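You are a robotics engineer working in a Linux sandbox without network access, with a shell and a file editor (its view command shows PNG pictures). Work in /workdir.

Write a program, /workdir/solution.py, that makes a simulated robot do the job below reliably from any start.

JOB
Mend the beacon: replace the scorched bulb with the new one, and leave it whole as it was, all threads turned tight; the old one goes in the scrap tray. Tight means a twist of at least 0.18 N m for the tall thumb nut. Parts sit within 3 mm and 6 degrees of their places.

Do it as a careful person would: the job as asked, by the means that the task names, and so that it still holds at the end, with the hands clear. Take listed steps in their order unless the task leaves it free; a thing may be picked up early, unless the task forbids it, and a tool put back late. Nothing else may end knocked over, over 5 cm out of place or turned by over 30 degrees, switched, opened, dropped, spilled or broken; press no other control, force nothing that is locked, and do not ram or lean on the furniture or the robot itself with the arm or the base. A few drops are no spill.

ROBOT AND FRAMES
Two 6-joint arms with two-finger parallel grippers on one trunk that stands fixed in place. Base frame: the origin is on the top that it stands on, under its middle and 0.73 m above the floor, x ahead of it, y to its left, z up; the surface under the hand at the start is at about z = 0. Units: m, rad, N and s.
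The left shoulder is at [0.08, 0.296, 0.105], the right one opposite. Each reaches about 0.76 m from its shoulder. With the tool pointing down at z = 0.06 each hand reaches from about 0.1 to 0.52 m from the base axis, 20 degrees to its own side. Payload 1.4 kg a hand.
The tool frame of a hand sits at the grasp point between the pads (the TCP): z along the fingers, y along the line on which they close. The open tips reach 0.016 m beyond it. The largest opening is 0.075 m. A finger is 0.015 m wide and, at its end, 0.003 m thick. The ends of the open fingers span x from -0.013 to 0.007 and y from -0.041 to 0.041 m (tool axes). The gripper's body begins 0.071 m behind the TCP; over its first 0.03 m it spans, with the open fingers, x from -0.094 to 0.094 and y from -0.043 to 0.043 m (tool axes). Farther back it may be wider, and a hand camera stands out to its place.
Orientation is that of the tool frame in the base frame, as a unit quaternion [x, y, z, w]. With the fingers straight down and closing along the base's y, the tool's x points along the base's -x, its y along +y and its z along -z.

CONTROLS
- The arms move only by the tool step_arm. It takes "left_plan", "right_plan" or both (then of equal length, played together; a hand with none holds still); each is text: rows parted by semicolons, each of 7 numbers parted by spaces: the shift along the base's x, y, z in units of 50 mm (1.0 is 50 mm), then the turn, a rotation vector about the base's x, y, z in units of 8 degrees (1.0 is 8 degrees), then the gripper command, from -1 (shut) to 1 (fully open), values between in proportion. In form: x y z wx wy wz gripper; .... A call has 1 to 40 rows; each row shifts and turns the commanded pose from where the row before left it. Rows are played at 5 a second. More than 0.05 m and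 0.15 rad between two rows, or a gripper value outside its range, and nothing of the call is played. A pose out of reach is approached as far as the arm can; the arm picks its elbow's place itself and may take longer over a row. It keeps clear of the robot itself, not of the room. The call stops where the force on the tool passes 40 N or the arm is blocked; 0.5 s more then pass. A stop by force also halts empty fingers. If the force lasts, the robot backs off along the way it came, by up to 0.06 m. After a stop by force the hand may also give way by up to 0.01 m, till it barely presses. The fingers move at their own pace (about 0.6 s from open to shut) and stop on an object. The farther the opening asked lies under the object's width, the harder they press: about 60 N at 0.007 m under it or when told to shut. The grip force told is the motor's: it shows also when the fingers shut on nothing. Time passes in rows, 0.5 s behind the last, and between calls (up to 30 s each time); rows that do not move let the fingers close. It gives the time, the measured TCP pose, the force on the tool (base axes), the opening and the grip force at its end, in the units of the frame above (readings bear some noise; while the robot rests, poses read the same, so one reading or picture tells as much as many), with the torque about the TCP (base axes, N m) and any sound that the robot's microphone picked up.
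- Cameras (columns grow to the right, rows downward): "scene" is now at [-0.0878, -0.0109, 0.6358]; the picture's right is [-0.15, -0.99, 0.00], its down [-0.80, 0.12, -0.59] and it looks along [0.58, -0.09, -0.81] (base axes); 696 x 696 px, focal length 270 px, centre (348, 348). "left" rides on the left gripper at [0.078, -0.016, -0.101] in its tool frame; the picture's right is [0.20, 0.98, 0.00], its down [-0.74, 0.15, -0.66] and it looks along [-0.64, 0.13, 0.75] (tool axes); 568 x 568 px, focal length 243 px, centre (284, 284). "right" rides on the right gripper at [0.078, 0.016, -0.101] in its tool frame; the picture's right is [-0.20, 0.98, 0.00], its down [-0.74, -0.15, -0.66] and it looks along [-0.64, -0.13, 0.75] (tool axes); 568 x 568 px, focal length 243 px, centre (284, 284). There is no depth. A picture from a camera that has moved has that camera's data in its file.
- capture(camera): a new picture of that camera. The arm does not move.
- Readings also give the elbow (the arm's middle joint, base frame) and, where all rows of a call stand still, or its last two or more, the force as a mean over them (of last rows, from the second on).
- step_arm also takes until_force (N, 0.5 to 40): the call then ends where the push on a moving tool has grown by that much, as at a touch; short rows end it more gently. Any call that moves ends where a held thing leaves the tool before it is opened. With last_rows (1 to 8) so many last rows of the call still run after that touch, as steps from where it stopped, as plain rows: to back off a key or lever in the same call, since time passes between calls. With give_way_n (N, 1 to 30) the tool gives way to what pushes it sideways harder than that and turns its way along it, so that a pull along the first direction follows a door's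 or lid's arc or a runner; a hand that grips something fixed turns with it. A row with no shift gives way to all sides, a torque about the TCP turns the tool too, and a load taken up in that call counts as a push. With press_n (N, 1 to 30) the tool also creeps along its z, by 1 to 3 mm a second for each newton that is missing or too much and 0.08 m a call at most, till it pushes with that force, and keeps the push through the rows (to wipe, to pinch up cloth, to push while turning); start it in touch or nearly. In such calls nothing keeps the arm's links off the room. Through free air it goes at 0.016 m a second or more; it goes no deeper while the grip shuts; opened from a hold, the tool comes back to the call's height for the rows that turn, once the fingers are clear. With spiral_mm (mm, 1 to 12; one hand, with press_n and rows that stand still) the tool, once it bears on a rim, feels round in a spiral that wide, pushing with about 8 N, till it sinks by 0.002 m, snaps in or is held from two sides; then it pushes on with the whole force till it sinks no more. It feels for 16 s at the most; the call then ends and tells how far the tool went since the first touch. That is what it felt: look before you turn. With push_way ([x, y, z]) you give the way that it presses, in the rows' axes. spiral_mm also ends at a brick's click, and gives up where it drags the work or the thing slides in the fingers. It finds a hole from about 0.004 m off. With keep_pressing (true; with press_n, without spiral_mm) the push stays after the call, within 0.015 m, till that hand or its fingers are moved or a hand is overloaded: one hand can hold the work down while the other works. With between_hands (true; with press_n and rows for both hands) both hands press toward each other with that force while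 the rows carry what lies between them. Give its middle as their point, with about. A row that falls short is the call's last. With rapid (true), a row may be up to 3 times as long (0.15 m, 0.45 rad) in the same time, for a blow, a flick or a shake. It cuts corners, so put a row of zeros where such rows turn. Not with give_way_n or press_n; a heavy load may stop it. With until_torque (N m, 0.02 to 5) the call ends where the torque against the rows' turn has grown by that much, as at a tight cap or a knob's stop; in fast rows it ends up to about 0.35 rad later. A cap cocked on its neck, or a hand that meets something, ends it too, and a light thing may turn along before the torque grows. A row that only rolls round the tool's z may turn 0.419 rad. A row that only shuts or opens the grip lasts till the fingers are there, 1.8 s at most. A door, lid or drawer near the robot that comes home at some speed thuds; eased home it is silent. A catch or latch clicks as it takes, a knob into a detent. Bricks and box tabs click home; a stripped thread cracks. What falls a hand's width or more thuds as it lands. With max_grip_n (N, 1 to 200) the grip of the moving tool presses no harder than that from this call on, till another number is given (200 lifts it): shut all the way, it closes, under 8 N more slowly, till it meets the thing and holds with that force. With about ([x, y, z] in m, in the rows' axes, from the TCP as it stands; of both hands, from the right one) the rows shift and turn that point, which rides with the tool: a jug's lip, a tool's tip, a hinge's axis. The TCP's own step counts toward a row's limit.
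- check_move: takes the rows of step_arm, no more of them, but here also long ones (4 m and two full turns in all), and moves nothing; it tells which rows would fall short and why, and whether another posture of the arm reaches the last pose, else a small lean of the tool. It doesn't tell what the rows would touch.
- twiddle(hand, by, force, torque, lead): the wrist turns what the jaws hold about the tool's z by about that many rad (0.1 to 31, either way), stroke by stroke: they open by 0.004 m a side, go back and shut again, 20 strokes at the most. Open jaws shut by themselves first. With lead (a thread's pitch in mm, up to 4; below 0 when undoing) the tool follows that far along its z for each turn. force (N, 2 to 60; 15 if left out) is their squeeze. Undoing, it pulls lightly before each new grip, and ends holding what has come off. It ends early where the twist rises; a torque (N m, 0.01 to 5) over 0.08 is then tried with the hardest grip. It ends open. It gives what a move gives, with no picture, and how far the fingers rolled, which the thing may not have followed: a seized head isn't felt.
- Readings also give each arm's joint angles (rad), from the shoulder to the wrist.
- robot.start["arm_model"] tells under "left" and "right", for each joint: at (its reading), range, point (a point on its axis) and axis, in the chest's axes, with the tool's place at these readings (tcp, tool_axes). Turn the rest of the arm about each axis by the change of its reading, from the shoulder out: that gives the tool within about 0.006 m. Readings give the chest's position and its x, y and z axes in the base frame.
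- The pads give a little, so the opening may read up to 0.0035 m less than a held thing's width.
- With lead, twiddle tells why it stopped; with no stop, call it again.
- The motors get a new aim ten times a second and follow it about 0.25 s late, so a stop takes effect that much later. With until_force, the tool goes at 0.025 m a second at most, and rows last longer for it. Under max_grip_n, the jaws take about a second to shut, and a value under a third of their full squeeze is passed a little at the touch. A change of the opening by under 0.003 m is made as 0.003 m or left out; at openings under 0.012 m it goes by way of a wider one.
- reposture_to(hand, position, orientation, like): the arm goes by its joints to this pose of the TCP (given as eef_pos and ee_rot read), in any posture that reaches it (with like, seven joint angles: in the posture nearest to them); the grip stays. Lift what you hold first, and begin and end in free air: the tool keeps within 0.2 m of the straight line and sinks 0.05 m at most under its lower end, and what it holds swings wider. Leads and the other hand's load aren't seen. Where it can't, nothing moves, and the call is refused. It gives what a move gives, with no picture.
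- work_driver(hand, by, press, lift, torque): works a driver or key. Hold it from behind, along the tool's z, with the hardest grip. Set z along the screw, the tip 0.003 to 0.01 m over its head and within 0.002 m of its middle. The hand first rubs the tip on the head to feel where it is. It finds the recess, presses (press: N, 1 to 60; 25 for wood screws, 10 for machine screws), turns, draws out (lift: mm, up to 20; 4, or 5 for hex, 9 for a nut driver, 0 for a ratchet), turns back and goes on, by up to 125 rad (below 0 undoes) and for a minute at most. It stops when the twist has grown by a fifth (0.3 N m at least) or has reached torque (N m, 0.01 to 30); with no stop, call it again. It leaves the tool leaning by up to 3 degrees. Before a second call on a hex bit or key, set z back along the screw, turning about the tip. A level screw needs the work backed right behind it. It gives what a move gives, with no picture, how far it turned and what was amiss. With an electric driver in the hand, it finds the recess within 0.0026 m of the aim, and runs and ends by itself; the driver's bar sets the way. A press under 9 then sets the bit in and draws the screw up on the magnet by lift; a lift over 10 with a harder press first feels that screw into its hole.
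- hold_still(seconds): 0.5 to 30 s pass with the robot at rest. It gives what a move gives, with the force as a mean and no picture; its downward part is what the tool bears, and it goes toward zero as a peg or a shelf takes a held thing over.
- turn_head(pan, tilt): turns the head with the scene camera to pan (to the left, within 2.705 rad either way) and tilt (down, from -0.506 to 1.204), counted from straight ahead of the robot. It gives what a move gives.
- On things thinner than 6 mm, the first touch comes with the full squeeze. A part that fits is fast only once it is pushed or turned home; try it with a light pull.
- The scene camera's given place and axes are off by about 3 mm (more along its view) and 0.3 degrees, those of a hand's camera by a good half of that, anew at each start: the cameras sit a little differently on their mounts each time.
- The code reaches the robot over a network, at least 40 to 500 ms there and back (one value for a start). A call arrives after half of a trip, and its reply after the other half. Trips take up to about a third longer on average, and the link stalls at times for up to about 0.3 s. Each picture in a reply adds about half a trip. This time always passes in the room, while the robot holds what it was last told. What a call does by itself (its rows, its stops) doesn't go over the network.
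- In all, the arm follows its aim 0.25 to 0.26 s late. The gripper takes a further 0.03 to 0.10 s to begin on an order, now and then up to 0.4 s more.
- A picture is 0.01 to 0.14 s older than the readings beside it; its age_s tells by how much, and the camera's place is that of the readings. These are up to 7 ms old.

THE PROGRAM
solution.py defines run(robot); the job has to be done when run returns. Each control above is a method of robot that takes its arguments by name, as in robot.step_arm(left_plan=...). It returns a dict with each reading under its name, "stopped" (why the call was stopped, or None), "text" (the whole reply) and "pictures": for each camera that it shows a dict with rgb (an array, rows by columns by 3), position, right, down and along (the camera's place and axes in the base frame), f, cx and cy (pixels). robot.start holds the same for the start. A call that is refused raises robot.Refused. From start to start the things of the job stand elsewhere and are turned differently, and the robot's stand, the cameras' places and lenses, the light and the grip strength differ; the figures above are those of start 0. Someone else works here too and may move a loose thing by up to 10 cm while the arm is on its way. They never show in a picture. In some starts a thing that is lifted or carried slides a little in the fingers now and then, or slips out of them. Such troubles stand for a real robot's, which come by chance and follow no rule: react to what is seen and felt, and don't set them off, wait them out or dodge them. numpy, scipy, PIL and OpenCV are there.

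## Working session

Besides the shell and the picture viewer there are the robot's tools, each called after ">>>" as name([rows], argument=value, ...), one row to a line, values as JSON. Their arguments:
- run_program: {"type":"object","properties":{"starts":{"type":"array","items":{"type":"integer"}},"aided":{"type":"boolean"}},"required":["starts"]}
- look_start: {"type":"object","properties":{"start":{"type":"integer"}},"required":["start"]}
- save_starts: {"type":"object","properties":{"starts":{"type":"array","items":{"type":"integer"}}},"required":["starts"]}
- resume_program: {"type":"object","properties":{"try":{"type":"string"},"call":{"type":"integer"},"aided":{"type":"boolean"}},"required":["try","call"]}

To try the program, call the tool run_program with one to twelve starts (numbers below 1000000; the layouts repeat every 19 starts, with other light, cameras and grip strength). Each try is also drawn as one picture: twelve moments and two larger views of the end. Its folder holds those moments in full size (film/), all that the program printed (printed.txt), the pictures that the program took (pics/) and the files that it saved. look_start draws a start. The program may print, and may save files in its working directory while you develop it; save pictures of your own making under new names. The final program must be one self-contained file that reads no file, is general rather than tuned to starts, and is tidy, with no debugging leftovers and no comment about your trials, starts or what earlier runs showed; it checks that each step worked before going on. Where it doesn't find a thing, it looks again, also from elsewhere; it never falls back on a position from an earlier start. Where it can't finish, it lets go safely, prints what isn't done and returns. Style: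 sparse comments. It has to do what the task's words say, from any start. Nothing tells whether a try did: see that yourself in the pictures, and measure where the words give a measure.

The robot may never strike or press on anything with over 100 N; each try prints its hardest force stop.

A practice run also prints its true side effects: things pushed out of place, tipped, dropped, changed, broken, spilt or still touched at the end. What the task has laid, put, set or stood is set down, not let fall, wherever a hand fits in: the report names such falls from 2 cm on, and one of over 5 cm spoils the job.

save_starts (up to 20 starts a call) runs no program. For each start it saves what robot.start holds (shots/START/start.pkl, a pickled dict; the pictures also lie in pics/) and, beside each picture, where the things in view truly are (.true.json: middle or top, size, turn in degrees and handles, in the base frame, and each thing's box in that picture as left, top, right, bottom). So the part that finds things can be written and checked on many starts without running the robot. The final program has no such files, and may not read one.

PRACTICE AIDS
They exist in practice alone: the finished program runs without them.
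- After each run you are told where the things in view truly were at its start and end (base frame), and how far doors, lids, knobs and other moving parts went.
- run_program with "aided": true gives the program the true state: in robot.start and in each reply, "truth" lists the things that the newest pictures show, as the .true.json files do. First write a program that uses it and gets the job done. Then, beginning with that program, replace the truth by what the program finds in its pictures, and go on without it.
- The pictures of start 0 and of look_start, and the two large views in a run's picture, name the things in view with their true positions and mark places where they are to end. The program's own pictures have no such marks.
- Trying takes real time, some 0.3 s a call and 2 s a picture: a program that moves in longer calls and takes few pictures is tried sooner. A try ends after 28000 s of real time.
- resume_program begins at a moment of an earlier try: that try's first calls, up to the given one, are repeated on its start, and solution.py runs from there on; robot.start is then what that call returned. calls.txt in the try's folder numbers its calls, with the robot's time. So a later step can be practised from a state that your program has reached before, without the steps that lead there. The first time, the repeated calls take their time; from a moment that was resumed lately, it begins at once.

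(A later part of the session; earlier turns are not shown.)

```bash
cd /workdir; d=$(ls -d runs/* | tail -1); cat $d/trace.txt | cut -c1-210
```

```text
[0 0] == 0 find the things
[0 0]    anchor left [ 0.  0. -0.  0.  0. -0.]
[2 4]    anchor right [ 0.1  0.5 -0.   0.  -0.1  0.1]
[5 7]    beacon scene True (129 0.79 84) [-1.8  3.2 -0.8  0.  -0.   4. ]
[5 7] == 1 stand the new bulb up
[5 7]    sightings scene [(np.float64(0.73), [0.163, -0.127, 0.01]), (np.float64(0.07), [0.554, -0.308, 0.02]), (np.float64(0.06), [0.297, -0.074, 0.01])]
[6 17]    jaws [0.075] 0.075 0.0
[6 17] travel right (0.201,-0.058,0.189 h60 t29)
[8 21]    beacon right True (268 0.77 151) [-9.5 -1.2  3.5 -1.1  2.8 -3.3]
[8 21] travel right (0.204,0.007,0.164 h8 t17)
[10 25]    beacon right True (294 0.74 180) [ 1.6 -0.6  2.3  0.5 -0.2  0.1]
[10 25] travel right (0.255,-0.021,0.155 h111 t17)
[12 30]    beacon right True (351 0.83 223) [ 0.6 -1.9 -1.7 -0.3 -0.  -0.2]
[12 30] travel right (0.215,-0.033,0.137 h60 t29)
[14 33]    beacon right True (308 0.80 186) [-1.4 -0.4  1.4 -0.   0.3  0. ]
[14 33] travel right (0.164,-0.140,0.094 h94 t9)
[16 36]    beacon right True (71 0.65 40) [-2.4 -1.9  0.7 -0.2  0.3  0.1]
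[16 36] travel right (0.148,-0.134,0.094 h26 t9)
[18 42]    beacon right True (112 0.84 73) [ 0.2  2.1  0.4  0.3 -0.  -0.1]
[18 42] confirm new bulb True table err [ 1.2 -0.7  0.7] tilt 90/90
[18 42] travel right (0.175,-0.127,0.067 h-7 t-22)
[20 47]    jaws [0.034] 0.0342 0.0
[21 47]    beacon right True (188 0.71 104) [ 2.6 -2.9 -2.6 -0.6 -0.6  0.2]
[21 47]    refind new bulb (41 0.60 23) (43 0.64 21)  off [-0.4  0.3 -1.3  0.  -2.4  0. ] 1.0 err [-0.3 -1.8  1. ] tilt 90/90
[23 55]    creep () [ 0.1  0.9  0.5 -0.1 -0.2 -0. ] [1.6, 0.1, 0.1]
[24 59]    creep () [-0.2 -0.4 -0.4 -0.1  0.1  0.1] [-1.1, -0.5, -0.8]
[25 61]    jaws [0.0, 28.0] 0.0186 26.0
[26 63] travel right (0.122,0.012,0.081 h105 t56)
[28 68]    beacon right True (185 0.69 108) [-2.9 -1.8  1.8  0.1  0.2  0.3]
[28 68]    in_hand new bulb (41 0.63 19) (49 0.77 30) WIDE off [-0.5  0.9  0.1 -0.1  0.4 -0. ] 0.0029 err [-0.8  2.6  1.7] tilt 12/13
[31 77]    creep (2.5,) [-1.4 -0.9  0.6 -0.   0.2 -0.1] [-0.2, -2.1, 5.5]
[31 77]    relax twist -0.04
[33 80]    jaws [0.034] 0.0345 0.1
[35 82]    beacon right True (157 0.63 93) [-1.7 -1.5  1.1 -0.1  0.2  0.2]
[35 82]    refind new bulb (57 0.59 30) (69 0.69 41)  off [ 0.1  1.6  0.8  0.   0.4 -0. ] 1.0 err [-2.3  4.5  1. ] tilt 0/0
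[35 82] == 2 take off the thumb nut
[36 89]    jaws [0.075] 0.075 0.1
[36 89] travel left (0.197,0.078,0.189 h-58 t29)
[36 89] travel right home
[39 97]    beacon left True (222 0.73 128) [ 4.8  0.3 -0.4  0.5 -0.7 -3.7]
[39 97] travel left (0.253,0.044,0.164 h-110 t17)
[41 101]    beacon left True (343 0.80 219) [-2.1 -3.  -0.1 -0.5  0.5  0.3]
[41 101] travel left (0.204,0.012,0.155 h-7 t17)
[43 107]    beacon left True (304 0.77 189) [-1.4  2.8  2.1  0.4  0.1 -0. ]
[43 107] travel left (0.202,0.068,0.124 h-58 t40)
[45 110]    beacon left True (271 0.75 151) [ 2.1  1.4  1.9  0.2 -0.4  0.1]
[45 110] travel left (0.241,-0.058,0.097 h-173 t-0)
[47 117]    jaws [0.0376] 0.0381 0.0
[48 117]    beacon left True (410 0.73 234) [-0.6 -2.   1.2  0.   0.1 -0.1]
[50 120]    creep () [ 0.  -0.1  0.1  0.1  0.1  0. ] [1.4, -1.3, 0.5]
[51 124]    creep () [ 0.3  0.7 -0.6  0.3  0.1  0. ] [-0.5, 1.3, -1.5]
[61 207] strokes left [-172.1  -23.2] 39.2 twist -0.02 w 0.0252 32.4
[63 210]    jaws [0.0, 20.0] 0.0252 22.4
[64 211] travel left (0.319,0.161,0.075 h-28 t0)
[66 215]    beacon left True (255 0.71 153) [-1.8 -1.7 -3.7 -0.4  0.4 -0.1]
[66 215]    in_hand thumb nut (60 0.88 40) (59 0.86 40)  off [-0.2 -0.6  0.1 -0.8  0.3 -0. ] 0.0009 err [ 4.8 -2.7  1.7] tilt 1/1
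[69 222]    creep (2.5,) [-0.9 -0.3  1.7 -0.1  0.3 -0.1] [4.9, -2.1, 3.6]
[69 222]    relax twist -0.04
[71 224]    jaws [0.0396] 0.0402 0.1
[73 227]    beacon left True (247 0.71 154) [-0.9 -1.9 -2.4 -0.5  0.2 -0.1]
[73 227]    refind thumb nut (60 0.97 40) (60 0.97 41)  off [-1.3  0.8  1.1 -0.1  0.   0. ] 1.0 err [ 5.  -2.1  1.3] tilt 0/0
[73 227] == 3 take off the thumb nut
[73 227] travel left (0.244,0.071,0.097 h-27 t-0)
[75 238]    jaws [0.0376] 0.0372 0.0
[76 238]    beacon left True (207 0.66 120) [ 1.2 -1.1 -0.2 -0.1 -0.  -0.1]
[78 242]    creep () [-0.1  1.1 -0.4 -0.1  0.2  0.3] [0.1, -0.6, 0.2]
[79 245]    creep () [-0.5  1.  -1.   0.1  0.   0.2] [-3.0, 3.3, -0.8]
[91 349] strokes left [-27.2  66.7] 39.2 twist 0.03 w 0.0252 32.4
[93 352]    jaws [0.0, 20.0] 0.0252 22.1
[94 354] travel left (0.342,0.240,0.076 h-12 t0)
[96 357]    beacon left False (36 0.75 23) [-2.2 -3.4 -1.2 -0.4  0.2 -0.3]
[96 357]    in_hand thumb nut (60 0.87 39) (60 0.86 40)  off [-0.7  0.3  1.3 -0.3 -0.8  0. ] 0.0018 err [ 3.8 -1.1 -0.2] tilt 1/1
[99 366]    creep (2.5,) [-1.1  0.  -0.9  0.  -0.1  0.1] [-1.7, 1.2, 2.0]
[99 366]    relax twist -0.02
[101 368]    jaws [0.0396] 0.0393 0.1
[103 370]    beacon left False (41 0.84 28) [-2.  -3.4 -1.2 -0.4  0.2 -0.2]
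[103 370]    refind thumb nut (58 0.92 40) (59 0.92 41)  off [ 0.3 -0.4  0.1 -0.  -0.  -0. ] 1.0 err [ 3.6 -0.7  0.3] tilt 0/0
[103 370] == 4 take off the guard
[103 370] travel left (0.244,0.009,0.172 h-121 t14)
[105 384]    jaws [0.032] 0.0321 0.1
[106 384]    beacon left True (210 0.84 144) [ 1.3 -2.2 -0.2 -0.2 -0.1 -0.3]
[108 387]    creep () [-0.4  0.9 -1.8  0.1  0.2  0.1] [0.0, -1.4, -0.1]
[109 392]    creep () [ 0.4 -0.8  2.2 -0.2  0.  -0.1] [1.2, -1.3, 2.2]
[110 394]    jaws [0.0, 30.0] 0.0165 26.3
[111 400]    creep () [ 0.9  1.  -2.9  0.3  0.4  0. ] [-2.4, 3.2, -2.3]
[111 400] travel left (0.217,0.199,0.126 h20 t16)
[113 405]    beacon left True (165 0.74 105) [-2.5  0.9 -1.2 -0.1  0.3  0.2]
[113 405]    in_hand guard (139 0.59 75) (147 0.62 82)  off [ 0.2  0.2  1.2  0.1 -0.  -0.3] 0.0013 err [ 4.2 -0.2  1. ] tilt 1/1
[116 412]    creep (2.5,) [-1.8  1.9  0.1  0.1  0.4 -0.1] [1.5, -0.3, 4.6]
[116 412]    relax twist -0.01
[118 414]    jaws [0.032] 0.0324 0.1
[120 416]    beacon left True (147 0.79 96) [-1.6 -0.8 -1.1 -0.1  0.3 -0.2]
[120 416]    refind guard (157 0.66 96) (154 0.65 97)  off [-0.6 -0.8  1.5  0.4 -0.1  0.5] 1.0 err [ 4.3 -0.2  0.9] tilt 0/0
[120 416] == 5 take off the lens
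[120 416] travel right (0.242,0.008,0.127 h-21 t14)
[120 416] travel left home
[123 433]    jaws [0.061] 0.0615 0.1
[124 433]    beacon right True (229 0.76 136) [ 2.   0.7  0.6  0.1 -0.2  0. ]
[126 436]    creep () [-0.5 -0.1 -0.7 -0.2  0.3 -0.1] [0.4, 0.2, -0.1]
[127 440]    creep () [-1.4 -0.5 -0.8 -0.1  0.2  0.1] [-0.4, -2.5, 0.0]
[128 443]    jaws [0.0, 15.0] 0.0462 13.9
[129 447]    creep () [-0.3 -0.2 -1.2 -0.2  0.3  0.1] [0.1, -0.7, -0.4]
[129 447] travel right (0.120,-0.082,0.085 h75 t12)
[131 451]    beacon right True (92 0.76 54) [-1.8  0.1  1.4  0.   0.3  0.1]
[131 451]    in_hand lens (113 0.59 71) (128 0.64 77)  off [ 0.6 -0.1  0.3  0.7 -0.4 -0. ] 0.0009 err [ 1.  -0.2  1.4] tilt 2/2
[134 458]    creep (2.5,) [-2.2 -3.6  0.4 -0.9  0.   0.3] [0.8, 2.7, 4.1]
[134 458]    relax twist 0.02
[136 460]    jaws [0.061] 0.0612 0.1
[138 463]    beacon right True (86 0.68 55) [-2.1  0.5  1.5  0.1  0.3  0.2]
[138 463]    refind lens (105 0.60 60) (106 0.61 61)  off [-0.4 -0.5  0.9  0.2  0.5  0. ] 1.0 err [-0.3 -0.4  1.2] tilt 1/0
[138 463] == 6 take off the diffuser
[138 463] travel right (0.242,0.009,0.116 h-41 t7)
[140 474]    jaws [0.0474] 0.0471 0.0
[141 474]    beacon right True (280 0.83 174) [ 2.5  0.8 -0.5  0.1 -0.3 -0.1]
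[143 477]    creep () [-0.3 -0.4 -0.8  0.1 -0.  -0.1] [-3.2, -5.8, -3.8]
[144 481]    creep () [-0.8 -0.7 -1.4 -0.3  0.2  0. ] [-2.0, -1.7, -0.6]
[145 484]    jaws [0.0, 12.0] 0.0321 14.6
[146 488]    creep () [-0.4  0.7 -1.7 -0.3 -0.  -0.1] [-0.8, -2.2, -1.2]
[146 488] travel right (0.239,-0.180,0.080 h34 t8)
[148 492]    beacon right True (163 0.66 103) [ 0.8  0.2 -1.5 -0.2 -0.2 -0.1]
[148 492]    in_hand diffuser (41 0.50 17) (46 0.49 10)  off [-0.1 -0.5  0.2  0.3 -0.1 -0. ] 0.0007 err [ 0.6 -3.1  0.5] tilt 1/1
[151 498]    creep (2.5,) [-1.6 -0.  -0.1 -0.3  0.4  0.2] [1.1, 0.8, 3.9]
[151 498]    relax twist 0.05
[153 500]    jaws [0.0474] 0.0471 0.0
[155 503]    beacon right True (160 0.66 99) [ 0.8 -1.3 -0.9 -0.2 -0.1  0.1]
[155 503]    refind diffuser (60 0.69 29) (61 0.70 30)  off [ 0.7 -0.3  0.4 -0.2 -0.1 -0. ] 1.0 err [ 0.9 -2.4 -0.1] tilt 0/0
[155 503] == 7 put the scorched bulb in the tray
[155 503] travel right (0.242,0.009,0.091 h-41 t7)
[157 513]    jaws [0.034] 0.0342 0.2
[158 513]    beacon right True (307 0.75 176) [ 0.9 -0.9 -0.1 -0.  -0.2  0.2]
[160 516]    creep () [-0.5 -0.3 -2.5 -0.3 -0.   0.1] [0.1, -0.6, -0.3]
[161 519]    creep () [ 0.1 -0.4 -0.8 -0.2  0.1  0.1] [-2.6, -4.4, -1.7]
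[162 522]    jaws [0.0, 18.0] 0.0186 15.5
[163 525]    ! heard: pop
[163 525]    creep () [-0.4 -0.2 -2.  -0.2  0.2  0.1] [-0.8, -2.7, -1.0]
[163 525] travel right (0.355,-0.188,0.086 h21 t8)
[165 528]    beacon right True (51 0.85 38) [ 1.  -0.6 -0.  -0.2 -0.1 -0.2]
[165 528]    in_hand scorched bulb (60 0.85 39) (58 0.85 40)  off [ 1.1  1.1 -0.9  1.6 -1.5  0. ] 0.0026 err [ 1.1 -4.5 -0.6] tilt 3/1
[168 535]    creep (2.5,) [-1.2  0.2 -1.6 -0.3  0.5  0.1] [1.2, 0.0, 3.9]
[168 535]    relax twist 0.03
[170 538]    jaws [0.034] 0.0336 0.1
[172 540]    beacon right True (59 0.87 44) [ 0.4 -1.3  0.4 -0.3 -0.  -0.1]
[172 540]    refind scorched bulb (69 0.90 45) (69 0.91 47)  off [ 0.4 -1.2 -1.1 -0.  -0.5 -0. ] 1.0 err [ 1.1 -5.2 -0.9] tilt 1/0
[172 540] == 8 fit the new bulb
[172 540] travel right (0.119,0.016,0.083 h105 t14)
[174 548]    jaws [0.034] 0.0336 0.0
[175 548]    beacon right True (186 0.66 106) [-2.1 -1.8  0.9 -0.2  0.3  0.4]
[175 548]    refind new bulb (14 0.17 -4) (55 0.64 28) WIDE off [ 0.1 -0.   0.4 -0.6  0.6 -0. ] 1.0 err [ 1.8 -1.1  1.3] tilt 1/0
[175 548] PRINT bring the new bulb to the seat: the new bulb has moved
[175 548]    relax twist 0.0
[177 555]    jaws [0.0436] 0.0435 0.1
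[178 558]    anchor right [ 1.6  0.3 -2.3  0.   0.  -0.2]
[179 559] travel right (0.121,0.010,0.083 h55 t15)
[181 564]    jaws [0.034] 0.0336 0.2
[182 564]    beacon right True (154 0.70 97) [-0.7  1.9  1.7  0.3  0.2 -0.1]
[182 564]    refind new bulb (47 0.56 23) (48 0.57 24)  off [ 0.4 -1.1  0.1 -0.3 -0.1  0. ] 1.0 err [ 1.2 -0.2  1.4] tilt 1/0
[184 570]    creep () [-0.4 -0.8 -0.6 -0.1  0.   0.1] [-1.0, -1.3, -2.7]
[185 575]    creep () [-0.4  0.3 -0.6 -0.  -0.1  0.1] [-0.4, -1.0, 0.5]
[186 576]    jaws [0.0, 28.0] 0.0183 23.5
[187 578] travel right (0.244,0.006,0.090 h129 t14)
[189 582]    beacon right True (228 0.66 126) [-0.5 -2.8  0.1 -0.4  0.1 -0. ]
[189 582]    in_hand new bulb (50 0.71 28) (32 0.41 13)  off [ 0.1  0.2  0.1  0.6 -0.8  0. ] 0.0006 err [ 1.7 -1.4  0.1] tilt 1/1
[193 596]    settle [-1.3 -1.2 -1.6 -0.4  0.2  0.1]
[194 596]    beacon right True (237 0.66 120) [-0.4 -2.   0.1 -0.3  0.1 -0.1]
[194 596]    in_hand new bulb (42 0.59 25) (33 0.45 13)  off [-0.1 -0.1  0.1  0.1 -0.3  0. ] 0.0003 err [ 1.5 -1.3  0.5] tilt 1/1
[197 609]    settle [ 0.2  0.1 -0.6 -0.2  0.   0.1]
[198 609]    beacon right True (232 0.65 112) [ 0.2 -1.4  0.1 -0.3 -0.  -0.3]
[198 609]    in_hand new bulb (46 0.65 25) (29 0.39 12)  off [-0.1  0.1 -0.2  0.1 -0.   0. ] 0.0003 err [ 2.2 -0.7  0.3] tilt 0/0
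[201 622]    settle [ 0.1 -0.1  0.4 -0.  -0.1  0.1]
[202 622]    beacon right True (231 0.65 112) [ 0.1 -1.7 -0.1 -0.3 -0.  -0.2]
[202 622]    in_hand new bulb (45 0.63 27) (37 0.50 18)  off [-0.1 -0.  -0.2  0.2 -0.2  0. ] 0.0003 err [ 1.8 -0.4 -0.4] tilt 0/0
[203 627]    creep (2, 0.002) [-0.6  0.9 -2.6  0.  -0.1  0.2] [0.8, 1.9, -0.2]
[204 630]    creep (4, 0.002) [-0.3  0.5  1.   0.3 -0.  -0. ] [-0.7, -0.6, 2.3]
[205 630]    beacon right True (240 0.66 117) [ 0.4 -1.2 -0.1 -0.2 -0.1 -0.3]
[205 630]    in_hand new bulb (51 0.69 31) (31 0.40 12)  off [ 0.9  0.5 -0.1  0.8 -1.1 -0. ] 0.0016 err [ 2.1 -1.1  0.1] tilt 1/1
[208 636]    ! heard: snap
[209 639]    relax twist 0.01
[211 642]    jaws [0.034] 0.0345 0.0
[213 643]    beacon right True (231 0.67 124) [-0.2 -1.8  0.1 -0.2 -0.  -0.1]
[213 643]    seated new bulb (57 0.61 35) (57 0.61 35)  off [-0.3 -0.1  0.2  0.5 -0.3  0. ] [-0.3 -0.1  0.2  0.5 -0.3  0. ] err [ 2.4 -2.4  0.2] tilt 0/0
[213 643] == 9 fit the diffuser
[213 643] travel right (0.238,-0.181,0.081 h34 t14)
[215 650]    jaws [0.0474] 0.0474 0.1
[216 650]    beacon right True (145 0.75 86) [ 1.4  1.4 -1.2 -0.  -0.2 -0.3]
[216 650]    refind diffuser (56 0.61 21) (56 0.61 22)  off [ 0.1 -0.9 -0.1 -0.   0.   0. ] 1.0 err [ 0.7 -3.3 -0.2] tilt 0/0
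[218 655]    creep () [-0.5 -1.2 -0.2  0.1 -0.   0.3] [-2.9, -4.0, -4.3]
[219 659]    creep () [ 0.   0.2  0.2 -0.1  0.2  0.4] [0.3, 1.0, 0.7]
[220 661]    jaws [0.0, 12.0] 0.0321 13.7
[221 663] travel right (0.242,0.008,0.116 h-31 t14)
[223 666]    beacon right True (276 0.71 162) [ 1.   0.3 -0.   0.1 -0.1  0.1]
[223 666]    in_hand diffuser (48 0.59 20) (55 0.63 24)  off [-0.1 -0.2  0.9 -0.   0.2  0. ] 0.001 err [ 2.9 -2.3  0.2] tilt 1/1
[226 676]    settle [-0.4  0.1  1.1  0.2  0.2  0. ]
[227 679]    creep () [-0.9  0.8  0.8  0.3  0.  -0.1] [-2.4, -5.4, -2.0]
[230 690]    settle [-0.5  1.1  0.4  0.1 -0.1  0.1]
[231 690]    beacon right True (302 0.78 169) [ 0.3 -0.   0.5  0.   0.1  0.1]
[231 690]    in_hand diffuser (57 0.70 35) (50 0.52 19)  off [ 0.2  0.2 -0.2  0.1 -0.1  0. ] 0.0003 err [ 2.3 -3.  -0.8] tilt 0/0
[234 703]    settle [-0.1  0.4  1.3 -0.1  0.1  0.1]
[235 703]    beacon right True (300 0.78 162) [ 0.9  0.7  0.1  0.1 -0.1 -0. ]
[235 703]    in_hand diffuser (57 0.70 36) (37 0.42 15)  off [ 0.1  0.  -0.   0.  -0.1  0. ] 0.0001 err [ 2.6 -2.6  0.1] tilt 0/0
[238 716]    settle [ 0.   0.3  1.6  0.2 -0.2  0.1]
[239 716]    beacon right True (307 0.79 171) [ 0.3 -0.1  0.2  0.  -0.   0.1]
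[239 716]    in_hand diffuser (54 0.67 33) (57 0.66 27)  off [ 0.1  0.1 -0.   0.1 -0.1 -0. ] 0.0002 err [ 3.2 -2.7 -0.1] tilt 0/1
[240 721]    creep (2, 0.002) [-0.4 -0.8 -0.8 -0.3  0.2  0.1] [-0.9, -3.7, 0.9]
[241 723]    creep (4, 0.002) [-0.5 -0.9 -1.  -0.3  0.2  0.1] [-0.1, -1.3, 3.3]
[242 723]    beacon right True (315 0.80 169) [ 0.6  0.1 -0.4 -0.  -0.1  0.1]
[242 723]    in_hand diffuser (65 0.80 30) (31 0.43 14)  off [ 0.1 -0.   0.1  0.1 -0.   0. ] 0.0002 err [ 2.6 -2.4 -0.8] tilt 0/0
[242 723]    relax twist 0.03
[244 727]    jaws [0.0474] 0.0471 0.0
[246 729]    beacon right True (287 0.78 162) [ 1.3  0.8 -0.   0.1 -0.2  0. ]
[246 729]    seated diffuser (56 0.60 22) (56 0.60 22)  off [ 0.1 -0.4 -0.6  0.5  0.4 -0. ] [ 0.1 -0.4 -0.6  0.5  0.4 -0. ] err [ 3.4 -1.6 -0.5] tilt 0/0
[246 729] == 10 fit the lens
[246 729] travel right (0.118,-0.085,0.086 h75 t14)
[248 736]    jaws [0.061] 0.0609 0.1
[249 736]    beacon right True (91 0.71 56) [-2.4  0.5  1.8  0.2  0.4  0.2]
[249 736]    refind lens (112 0.62 66) (114 0.63 66)  off [-0.4 -1.1  0.6 -0.   0.2 -0. ] 1.0 err [-0.5 -1.4  1.7] tilt 1/0
[251 742]    creep () [-0.6  0.2  0.2 -0.2 -0.1  0.2] [-0.6, 1.2, 0.6]
[252 747]    creep () [-1.1 -0.7  0.3 -0.1 -0.1  0.3] [0.9, -2.3, 0.4]
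[253 749]    jaws [0.0, 15.0] 0.0459 14.5
[254 751] travel right (0.241,0.008,0.127 h-21 t14)
[256 755]    beacon right True (227 0.71 135) [ 1.3  2.1  0.1  0.2 -0.2 -0.2]
< truncated lines 222-516 >
...0.1 -0.6 -0.2  0. ] [-1.0, 4.5, 11.7]
[614 1882]    creep () [ 0.3  1.1  1.9 -0.4 -0.1  0.2] [-0.9, 3.0, 6.0]
[617 1893]    settle [-1.   2.   2.   0.1  0.3  0. ]
[618 1893]    beacon left True (126 0.88 90) [ 1.8 -1.5 -0.3 -0.2 -0.2 -0.1]
[618 1893]    in_hand thumb nut (58 0.81 36) (57 0.81 36)  off [ 0.3  0.   0.   0.  -0.8  0. ] 0.0006 err [ 0.3 -0.5  3.2] tilt 1/3
[621 1906]    settle [-1.3  0.7  2.3 -0.1  0.3 -0.1]
[622 1906]    beacon left True (124 0.85 91) [ 1.6 -1.5 -0.3 -0.2 -0.2 -0.1]
[622 1906]    in_hand thumb nut (59 0.82 39) (61 0.87 38)  off [ 0.2  0.1 -0.   0.1 -0.2  0. ] 0.0003 err [ 0.1 -1.2  2.4] tilt 0/3
[625 1919]    settle [-0.7 -0.3  2.3 -0.3 -0.  -0.1]
[626 1919]    beacon left True (126 0.87 91) [ 1.3 -0.8 -0.3 -0.1 -0.2 -0. ]
[626 1919]    in_hand thumb nut (60 0.83 39) (59 0.86 37)  off [ 0.1 -0.  -0.  -0.1  0.  -0. ] 0.0001 err [ 0.1 -0.3  2.5] tilt 0/3
[627 1925]    creep (2, 0.002) [-1.5 -0.4 10.6 -1.   0.   0. ] [-0.4, 3.8, 11.1]
[628 1928]    creep () [-0.9 -0.6  2.2 -0.6 -0.   0. ] [-1.6, 4.0, 5.3]
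[631 1939]    settle [ 0.7 -1.9  2.3 -0.9 -0.1 -0.1]
[632 1939]    beacon left True (125 0.87 91) [ 0.2  0.9 -0.2  0.1 -0.1  0.1]
[632 1939]    in_hand thumb nut (60 0.85 37) (57 0.83 36)  off [ 0.3  0.  -0.   0.1 -0.4 -0. ] 0.0004 err [ 0.5 -0.5  2.5] tilt 1/4
[635 1952]    settle [-0.3 -2.1  2.3 -0.7 -0.2 -0. ]
[636 1952]    beacon left True (123 0.86 90) [-0.3  1.4 -0.1  0.2  0.   0.1]
[636 1952]    in_hand thumb nut (59 0.83 37) (61 0.87 37)  off [-0.1 -0.  -0.1 -0.1  0.3 -0. ] 0.0002 err [ 0.6 -1.   2.5] tilt 0/3
[639 1965]    settle [-0.3 -1.5  2.  -0.5 -0.2 -0.1]
[640 1965]    beacon left True (124 0.86 90) [-0.4  1.4 -0.1  0.1  0.   0.1]
[640 1965]    in_hand thumb nut (59 0.82 37) (59 0.83 36)  off [-0.  -0.1  0.  -0.1 -0.1  0. ] 0.0001 err [ 0.1 -1.1  2.3] tilt 1/3
[641 1970]    creep (2, 0.002) [-0.4 -0.4 10.1 -1.  -0.4 -0. ] [-2.0, 0.0, 11.7]
[642 1973]    creep () [ 1.   5.6  1.3  1.2 -0.2  0.2] [-1.8, 3.6, 4.1]
[645 1984]    settle [ 0.2  5.8  1.2  1.1 -0.4  0.2]
[646 1984]    beacon left True (117 0.89 87) [ 1.4 -1.4  0.1 -0.1 -0.2 -0.1]
[646 1984]    in_hand thumb nut (60 0.83 37) (57 0.81 36)  off [ 0.1 -0.   0.3 -0.1 -0.2 -0. ] 0.0003 err [-0.1 -0.7  2.2] tilt 1/3
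[649 1997]    settle [ 0.6  4.4  1.5  1.  -0.2  0.2]
[650 1997]    beacon left True (123 0.89 89) [ 2.1 -2.1 -0.  -0.2 -0.3 -0. ]
[650 1997]    in_hand thumb nut (63 0.89 38) (63 0.89 39)  off [ 0.  -0.   0.1 -0.  -0.2 -0. ] 0.0002 err [ 0.2 -0.9  2.8] tilt 1/3
[653 2010]    settle [ 0.1  5.1  1.7  1.  -0.5  0.1]
[654 2010]    beacon left True (120 0.88 89) [ 2.2 -2.2 -0.1 -0.2 -0.3 -0.1]
[654 2010]    in_hand thumb nut (60 0.85 38) (60 0.83 38)  off [-0.1  0.   0.1 -0.   0.   0. ] 0.0002 err [ 0.5 -0.7  3. ] tilt 1/3
[655 2015]    creep (2, 0.002) [ 0.1  5.4 10.1  0.4 -0.5  0. ] [0.2, 4.0, 9.6]
[656 2018]    creep () [ 0.2  5.1  1.9  1.  -0.5  0.1] [-1.2, 6.6, 2.3]
[659 2030]    settle [-4.2 -2.1  2.2 -0.4  0.9 -0.1]
[660 2030]    beacon left True (119 0.85 86) [ 1.7 -1.1 -0.3 -0.1 -0.2 -0.1]
[660 2030]    in_hand thumb nut (53 0.76 33) (54 0.78 33)  off [ 0.4  0.1 -0.1  0.1 -0.5  0. ] 0.0006 err [-0.4 -1.   2.5] tilt 1/4
[663 2043]    settle [-1.9 -1.9  2.4 -0.6  0.6  0.1]
[664 2043]    beacon left True (123 0.85 90) [ 0.1  1.4 -0.1  0.2 -0.1  0.1]
[664 2043]    in_hand thumb nut (55 0.77 35) (55 0.80 34)  off [ 0.1  0.2 -0.1  0.2 -0.1  0. ] 0.0003 err [ 0.5 -0.6  2.5] tilt 1/4
[667 2056]    settle [-1.7 -2.1  1.9 -1.   0.1 -0. ]
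[668 2056]    beacon left True (123 0.86 90) [-0.6  1.8 -0.2  0.2  0.   0.2]
[668 2056]    in_hand thumb nut (58 0.83 36) (55 0.79 35)  off [ 0.1 -0.1 -0.1 -0.  -0.2 -0. ] 0.0002 err [ 0.5 -1.3  2.3] tilt 1/4
[669 2060]    creep (2, 0.002) [-1.5 -2.3 10.6 -1.7  0.2 -0.2] [-2.6, 0.1, 10.4]
[670 2063]    creep () [ 6.   0.3  1.7 -0.5 -1.4  0. ] [-1.3, 1.6, 4.5]
[673 2075]    settle [ 2.6  0.3  2.1 -0.2 -0.8  0.1]
[674 2075]    beacon left True (129 0.91 93) [ 1.1 -1.3 -0.  -0.1 -0.1 -0.2]
[674 2075]    in_hand thumb nut (57 0.80 36) (54 0.76 33)  off [ 0.1 -0.3  0.1 -0.2 -0.4  0. ] 0.0005 err [-0.5 -0.8  3.1] tilt 1/3
[677 2088]    settle [ 1.6  0.4  1.9 -0.3 -0.4 -0. ]
[678 2088]    beacon left True (127 0.90 93) [ 1.6 -1.8 -0.2 -0.2 -0.2 -0.2]
[678 2088]    in_hand thumb nut (59 0.83 37) (60 0.85 36)  off [-0.1  0.   0.1 -0.   0.1 -0. ] 0.0002 err [-0.  -0.6  2.4] tilt 0/3
[681 2101]    settle [-5.5 -1.3  2.5 -0.4  0.7 -0.1]
[682 2101]    beacon left True (123 0.92 91) [ 1.6 -1.3 -0.3 -0.1 -0.2 -0.2]
[682 2101]    in_hand thumb nut (51 0.72 33) (53 0.74 33)  off [-0.1  0.2  0.   0.   0.1 -0. ] 0.0002 err [-0.2 -0.8  2.8] tilt 1/3
[683 2106]    creep (2, 0.002) [-5.7 -0.8 10.5 -1.1  0.8 -0.2] [-3.0, 7.2, 7.6]
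[684 2109]    creep () [-5.2 -0.9  2.4 -0.4  1.  -0.1] [-0.9, 4.0, 4.0]
[687 2120]    settle [-5.4  1.1  2.3  0.   1.3 -0.2]
[688 2120]    beacon left True (119 0.88 90) [-0.3  1.9 -0.1  0.2  0.   0.2]
[688 2120]    in_hand thumb nut (56 0.79 35) (54 0.78 34)  off [ 0.  0. -0.  0.  0. -0.] 0.0 err [-0.1 -0.3  2.6] tilt 2/3
[691 2133]    settle [ 7.4 -1.3 -6.2  0.2 -1.3  0.4]
[692 2133]    beacon left True (191 0.85 140) [-0.2  0.   1.1  0.1  0.   0.1]
[692 2133]    in_hand thumb nut (53 0.77 34) (53 0.76 34)  off [ 0.6 -0.  -0.1 -0.  -1.4  0. ] 0.0011 err [ 0.3 -1.3  1.7] tilt 2/4
[695 2146]    settle [ 4.6 -0.7 -0.5 -0.1 -0.9  0. ]
[696 2146]    beacon left True (200 0.88 148) [-0.8 -2.5  1.2 -0.2  0.2 -0.1]
[696 2146]    in_hand thumb nut (56 0.81 35) (55 0.80 35)  off [ 0.3  0.1 -0.1 -0.  -0.5 -0. ] 0.0004 err [ 0.  -1.1  2.7] tilt 2/3
[697 2152]    creep (2, 0.002) [ 6.1 -1.1 -0.9 -0.5 -1.3  0. ] [-2.3, 8.7, -2.2]
[698 2154]    creep (4, 0.002) [ 5.9 -2.1 -1.4 -0.5 -1.   0.3] [3.9, -2.3, 3.2]
[699 2154]    beacon left True (193 0.86 141) [ 0.1 -2.7  1.2 -0.2  0.1 -0.2]
[699 2154]    in_hand thumb nut (55 0.79 36) (56 0.80 35)  off [-0.2 -0.1  0.1 -0.   0.1 -0. ] 0.0002 err [ 0.2 -1.2  2.7] tilt 1/2
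[700 2159]    relax twist 0.07
[702 2161]    jaws [0.0396] 0.0399 0.5
[704 2163]    beacon left True (150 0.83 108) [ 0.1 -1.1  0.7 -0.1 -0.  -0.1]
[704 2163]    seated thumb nut (6 0.08 -10) (5 0.07 -10) WIDE off [ 0.2 -0.1  0.9  0.1  0.2 -0. ] None err [-123.    -8.5   42.2] tilt 0/90
[704 2163] travel left (0.241,-0.057,0.103 h-18 t-0)
[706 2170]    jaws [0.0376] 0.0369 0.2
[707 2170]    beacon left True (104 0.72 56) [-1.9  0.9  0.6  0.   0.2 -0.1]
[709 2172]    creep () [-1.4  2.1 -2.4  0.1  0.1 -0. ] [-1.0, 2.3, -2.5]
[710 2176]    creep () [-0.7  2.6 -3.7  0.2  0.2 -0. ] [-1.7, 3.0, -1.1]
[718 2241] strokes left [ -18.4 -167.4] 32.5 twist 0.07 w 0.0231 0.1
[720 2246]    jaws [0.0186] 0.0192 0.1
[721 2252]    relax twist 0.06
[724 2258]    jaws [0.0186] 0.0189 0.4
[725 2265]    relax twist 0.04
[728 2272]    jaws [0.0186] 0.0189 0.1
[729 2279]    relax twist 0.03
[732 2286]    jaws [0.0186] 0.0189 0.2
[733 2293]    relax twist 0.05
[736 2300]    jaws [0.0186] 0.0189 0.1
[737 2306]    relax twist 0.02
[740 2313]    jaws [0.0186] 0.0189 0.3
[741 2320]    relax twist 0.03
[744 2327]    jaws [0.0186] 0.0186 0.0
[745 2333]    relax twist 0.04
[748 2340]    jaws [0.0186] 0.0186 0.0
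[749 2347]    relax twist 0.03
[752 2354]    jaws [0.0186] 0.0186 0.2
[753 2361]    relax twist -0.01
[756 2367]    jaws [0.0376] 0.0375 0.1
[758 2369]    beacon left True (132 0.84 71) [-0.9 -0.4  1.2 -0.1  0.1 -0.1]
[758 2369]    seated thumb nut (8 0.13 -8) (9 0.13 -6) WIDE off [-0.   0.   0.2 -0.4  0.1 -0. ] None err [-121.   -11.6   36.2] tilt 0/90
[758 2369] PRINT the nut is not down tight; taking it off to start again
[758 2369] travel left (0.241,-0.057,0.097 h-167 t-0)
[760 2376]    jaws [0.0376] 0.0375 0.1
[761 2376]    beacon left True (148 0.79 94) [-0.9  0.8  1.8  0.2  0.   0.1]
[763 2379]    creep () [-2.2  4.8 -2.5 -0.4  0.1 -0.3] [1.1, -2.0, 0.9]
[764 2383]    creep () [-1.1  3.3 -2.4 -0.4 -0.1 -0.5] [0.6, 0.1, 0.5]
[774 2465] PRINT bring the thumb nut to the table: the fingers missed the nut
[774 2465]    relax twist 0.0
[776 2468]    jaws [0.0304] 0.0303 0.0
[777 2470]    anchor left [-1.7  3.6 -6.1  0.4  0.  -0.2]
[778 2471] travel left (0.241,-0.057,0.103 h-167 t-0)
[780 2478]    jaws [0.0376] 0.0375 0.0
[781 2478]    beacon left True (169 0.67 93) [-1.7  0.7  2.1  0.2  0.2  0.1]
[783 2481]    creep () [ 0.3 -0.1 -0.1  0.1  0.1 -0.1] [0.8, -2.0, 2.2]
[784 2484]    creep () [ 0.2  0.9 -0.4  0.2  0.2 -0. ] [-2.0, 6.6, -2.1]
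[786 2488] PRINT bring the thumb nut to the table: the fingers missed the nut
[786 2488]    relax twist -0.02
[788 2490]    jaws [0.0304] 0.0303 0.1
[789 2492]    anchor left [ 0.5  0.1  1.5 -0.2 -0.2 -0.1]
[790 2493] travel left (0.241,-0.057,0.103 h-167 t-0)
[792 2500]    jaws [0.0376] 0.0375 0.0
[793 2500]    beacon left True (145 0.81 95) [-1.2  0.4  1.5  0.2  0.1  0. ]
[795 2503]    creep () [-0.2  0.2 -0.1  0.1 -0.  -0. ] [1.9, -5.8, 1.3]
[796 2506]    creep () [ 0.5  1.  -0.9  0.2  0.1 -0. ] [1.3, -2.0, 0.4]
[798 2510] PRINT bring the thumb nut to the table: the fingers missed the nut
[798 2510]    relax twist 0.05
[800 2512]    jaws [0.0304] 0.0303 0.0
[801 2514]    anchor left [-0.1 -0.4 -0.1 -0.1 -0.1 -0.1]
[802 2515] travel left (0.241,-0.057,0.103 h-167 t-0)
[804 2522]    jaws [0.0376] 0.0375 0.1
[805 2522]    beacon left True (145 0.80 94) [-0.3 -0.6  1.7  0.1 -0.  -0.1]
[807 2525]    creep () [ 0.3  0.3 -1.   0.3  0.  -0. ] [0.5, -0.7, -0.7]
[808 2529]    creep () [ 0.3  0.2 -0.7  0.1 -0.1 -0. ] [2.8, -6.8, 1.6]
[810 2532] PRINT bring the thumb nut to the table: the fingers missed the nut
[810 2532]    relax twist -0.08
[812 2535]    jaws [0.0304] 0.0303 0.1
[813 2537]    anchor left [-0.  -0.1  1.2 -0.3 -0.2  0. ]
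[814 2538] travel left (0.241,-0.057,0.103 h-167 t-0)
[816 2545]    jaws [0.0376] 0.0375 0.1
[817 2545]    beacon left True (145 0.81 97) [-1.   0.4  1.7  0.2  0.1  0. ]
[819 2548]    creep () [ 0.6  0.5  0.3  0.  -0.2  0. ] [1.1, -0.9, 0.0]
[820 2551]    creep () [-0.5  0.1 -1.   0.2  0.2 -0.2] [-2.0, 7.2, -2.3]
[822 2555] PRINT bring the thumb nut to the table: the fingers missed the nut
[822 2555]    relax twist -0.01
[824 2557]    jaws [0.0304] 0.0303 0.0
[825 2559]    anchor left [-0.6 -0.4  1.3 -0.3 -0.3 -0.1]
[826 2560] travel left (0.241,-0.057,0.103 h-167 t-0)
[828 2567]    jaws [0.0376] 0.0375 0.0
[829 2567]    beacon left True (143 0.79 97) [-0.5 -0.5  1.7  0.1 -0.  -0.1]
[831 2570]    creep () [ 0.5  0.2 -0.2  0.1  0.2  0.2] [1.0, -0.7, -0.2]
[832 2573]    creep () [-0.   0.4 -0.5  0.2  0.1 -0. ] [0.3, 2.4, -1.2]
[834 2577] PRINT bring the thumb nut to the table: the fingers missed the nut
[834 2577]    relax twist -0.02
[836 2579]    jaws [0.0304] 0.0303 0.0
[837 2581]    anchor left [ 0.1 -0.1  0.5 -0.1 -0.1  0. ]
[838 2582] travel left (0.241,-0.057,0.103 h-167 t-0)
[840 2589]    jaws [0.0376] 0.0375 0.0
[841 2589]    beacon left True (147 0.82 96) [-0.1 -0.5  1.8  0.1 -0.1 -0.1]
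[843 2592]    creep () [-0.6  0.3 -0.3  0.1  0.2  0.1] [0.3, -1.2, -0.1]
[844 2595]    creep () [ 1.3  0.8 -1.4  0.1  0.2 -0.1] [-2.4, 3.0, -0.1]
[846 2599] PRINT bring the thumb nut to the table: the fingers missed the nut
[846 2599]    relax twist 0.0
[848 2601]    jaws [0.0304] 0.0303 0.1
[849 2603]    anchor left [-0.2  0.   1.4 -0.4 -0.3 -0.1]
[850 2604] travel left (0.241,-0.057,0.103 h-167 t-0)
[852 2611]    jaws [0.0376] 0.0375 0.2
[853 2611]    beacon left True (146 0.82 97) [-0.2 -0.3  1.5  0.1 -0.1  0. ]
[855 2614]    creep () [ 0.7  0.1  0.1 -0.   0.1  0.2] [0.0, -0.2, -0.4]
[856 2617]    creep () [-0.4 -0.2 -1.3  0.2  0.1 -0.2] [-1.2, 4.7, -2.0]
[858 2621] PRINT bring the thumb nut to the table: the fingers missed the nut
[858 2621]    relax twist -0.04
[860 2623]    jaws [0.0304] 0.0303 0.0
[861 2626]    anchor left [ 0.7  0.6  0.4 -0.3 -0.2  0. ]
[862 2627] travel left (0.241,-0.057,0.103 h-167 t-0)
[864 2633]    jaws [0.0376] 0.0375 0.0
[865 2633]    beacon left True (145 0.80 97) [-0.4 -0.5  1.7  0.1 -0.  -0.1]
[867 2636]    creep () [-0.1  0.1  0.2 -0.1  0.2 -0.1] [-0.1, 2.4, -0.9]
[868 2640]    creep () [ 0.4  0.   0.8 -0.1  0.1 -0.1] [1.2, -2.2, 1.3]
[870 2643] PRINT bring the thumb nut to the table: the fingers missed the nut
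[870 2643]    relax twist -0.07
[872 2646]    jaws [0.0304] 0.0303 0.1
[873 2648]    anchor left [ 1.5 -0.3  2.  -0.4 -0.3  0.1]
[874 2649] travel left (0.241,-0.057,0.103 h-167 t-0)
[876 2656]    jaws [0.0376] 0.0375 0.1
[877 2656]    beacon left True (147 0.80 94) [-0.1 -0.7  1.6  0.1 -0.1 -0.1]
[879 2659]    creep () [ 0.2 -0.5 -0.6  0.1  0.1  0. ] [-0.4, -0.2, -1.0]
[880 2662]    creep () [ 0.4  1.1 -0.3  0.1  0.1  0. ] [0.2, -1.3, -0.1]
[882 2666] PRINT bring the thumb nut to the table: the fingers missed the nut
[882 2666]    relax twist -0.07
[884 2668]    jaws [0.0304] 0.0303 0.0
[885 2670]    anchor left [-0.4  0.6  0.1 -0.1 -0.1 -0.1]
[886 2671] travel left (0.241,-0.057,0.103 h-167 t-0)
[888 2678]    jaws [0.0376] 0.0375 0.1
[889 2678]    beacon left True (148 0.80 98) [-0.1 -0.6  1.3  0.1 -0.  -0.1]
[891 2681]    creep () [-0.1 -0.8 -0.8  0.1  0.1  0.1] [1.3, -1.3, 0.6]
[892 2684]    creep () [ 0.9  0.6  0.5 -0.1 -0.   0.1] [-0.8, 2.6, -1.1]
[894 2688] PRINT bring the thumb nut to the table: the fingers missed the nut
[894 2688]    relax twist -0.03
[896 2690]    jaws [0.0304] 0.0303 0.1
[897 2692]    anchor left [ 0.1  0.   1.  -0.4 -0.2  0. ]
[898 2694] travel left (0.241,-0.057,0.103 h-167 t-0)
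[900 2700]    jaws [0.0376] 0.0375 0.1
[901 2700]    beacon left True (142 0.79 95) [-0.1 -0.5  1.6  0.1 -0.1 -0.1]
[903 2703]    creep () [ 0.5  0.8 -0.4  0.2  0.  -0.1] [1.2, -3.4, 1.2]
[904 2706]    creep () [ 0.6  0.6 -2.6  0.3  0.1  0.2] [2.0, -8.0, 1.7]
[906 2710] PRINT bring the thumb nut to the table: the fingers missed the nut
[906 2710]    relax twist -0.05
[908 2712]    jaws [0.0304] 0.0303 0.0
[909 2714]    anchor left [ 0.1  0.   1.9 -0.4 -0.3 -0.1]
[910 2715] travel left (0.241,-0.056,0.103 h-167 t-0)
[912 2723]    jaws [0.0376] 0.0375 0.0
[913 2723]    beacon left True (142 0.79 95) [-0.2 -0.4  1.5  0.1 -0.  -0.2]
[915 2725]    creep () [ 1.   0.3 -0.7 -0.   0.2  0.2] [-3.9, 7.1, -3.2]
[916 2729]    creep () [ 0.5  0.8 -1.2  0.1  0.1 -0.1] [-0.1, 0.4, -0.7]
[918 2732] PRINT bring the thumb nut to the table: the fingers missed the nut
[918 2732]    relax twist -0.01
[920 2734]    jaws [0.0304] 0.0303 0.1
[921 2737]    anchor left [-0.6  0.5  0.2 -0.4 -0.2 -0.1]
[922 2738] travel left (0.241,-0.056,0.103 h-167 t-0)
[924 2744]    jaws [0.0376] 0.0375 0.2
[925 2744]    beacon left True (138 0.79 93) [-0.6  0.5  1.2  0.2  0.   0.1]
[927 2747]    creep () [-0.5  0.5 -1.2  0.1 -0.   0.1] [-1.1, 1.7, -1.2]
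[928 2751]    creep () [ 1.2  0.4 -2.4  0.3  0.2  0.1] [-2.2, 5.1, -1.9]
[930 2754] PRINT bring the thumb nut to the table: the fingers missed the nut
[930 2754]    relax twist -0.01
[932 2757]    jaws [0.0304] 0.0303 0.0
[933 2759]    anchor left [-0.2  0.1 -0.2 -0.3 -0.4 -0.1]
[934 2760] PRINT Stopped: could not bring the thumb nut to the table
[934 2760] travel left home
```

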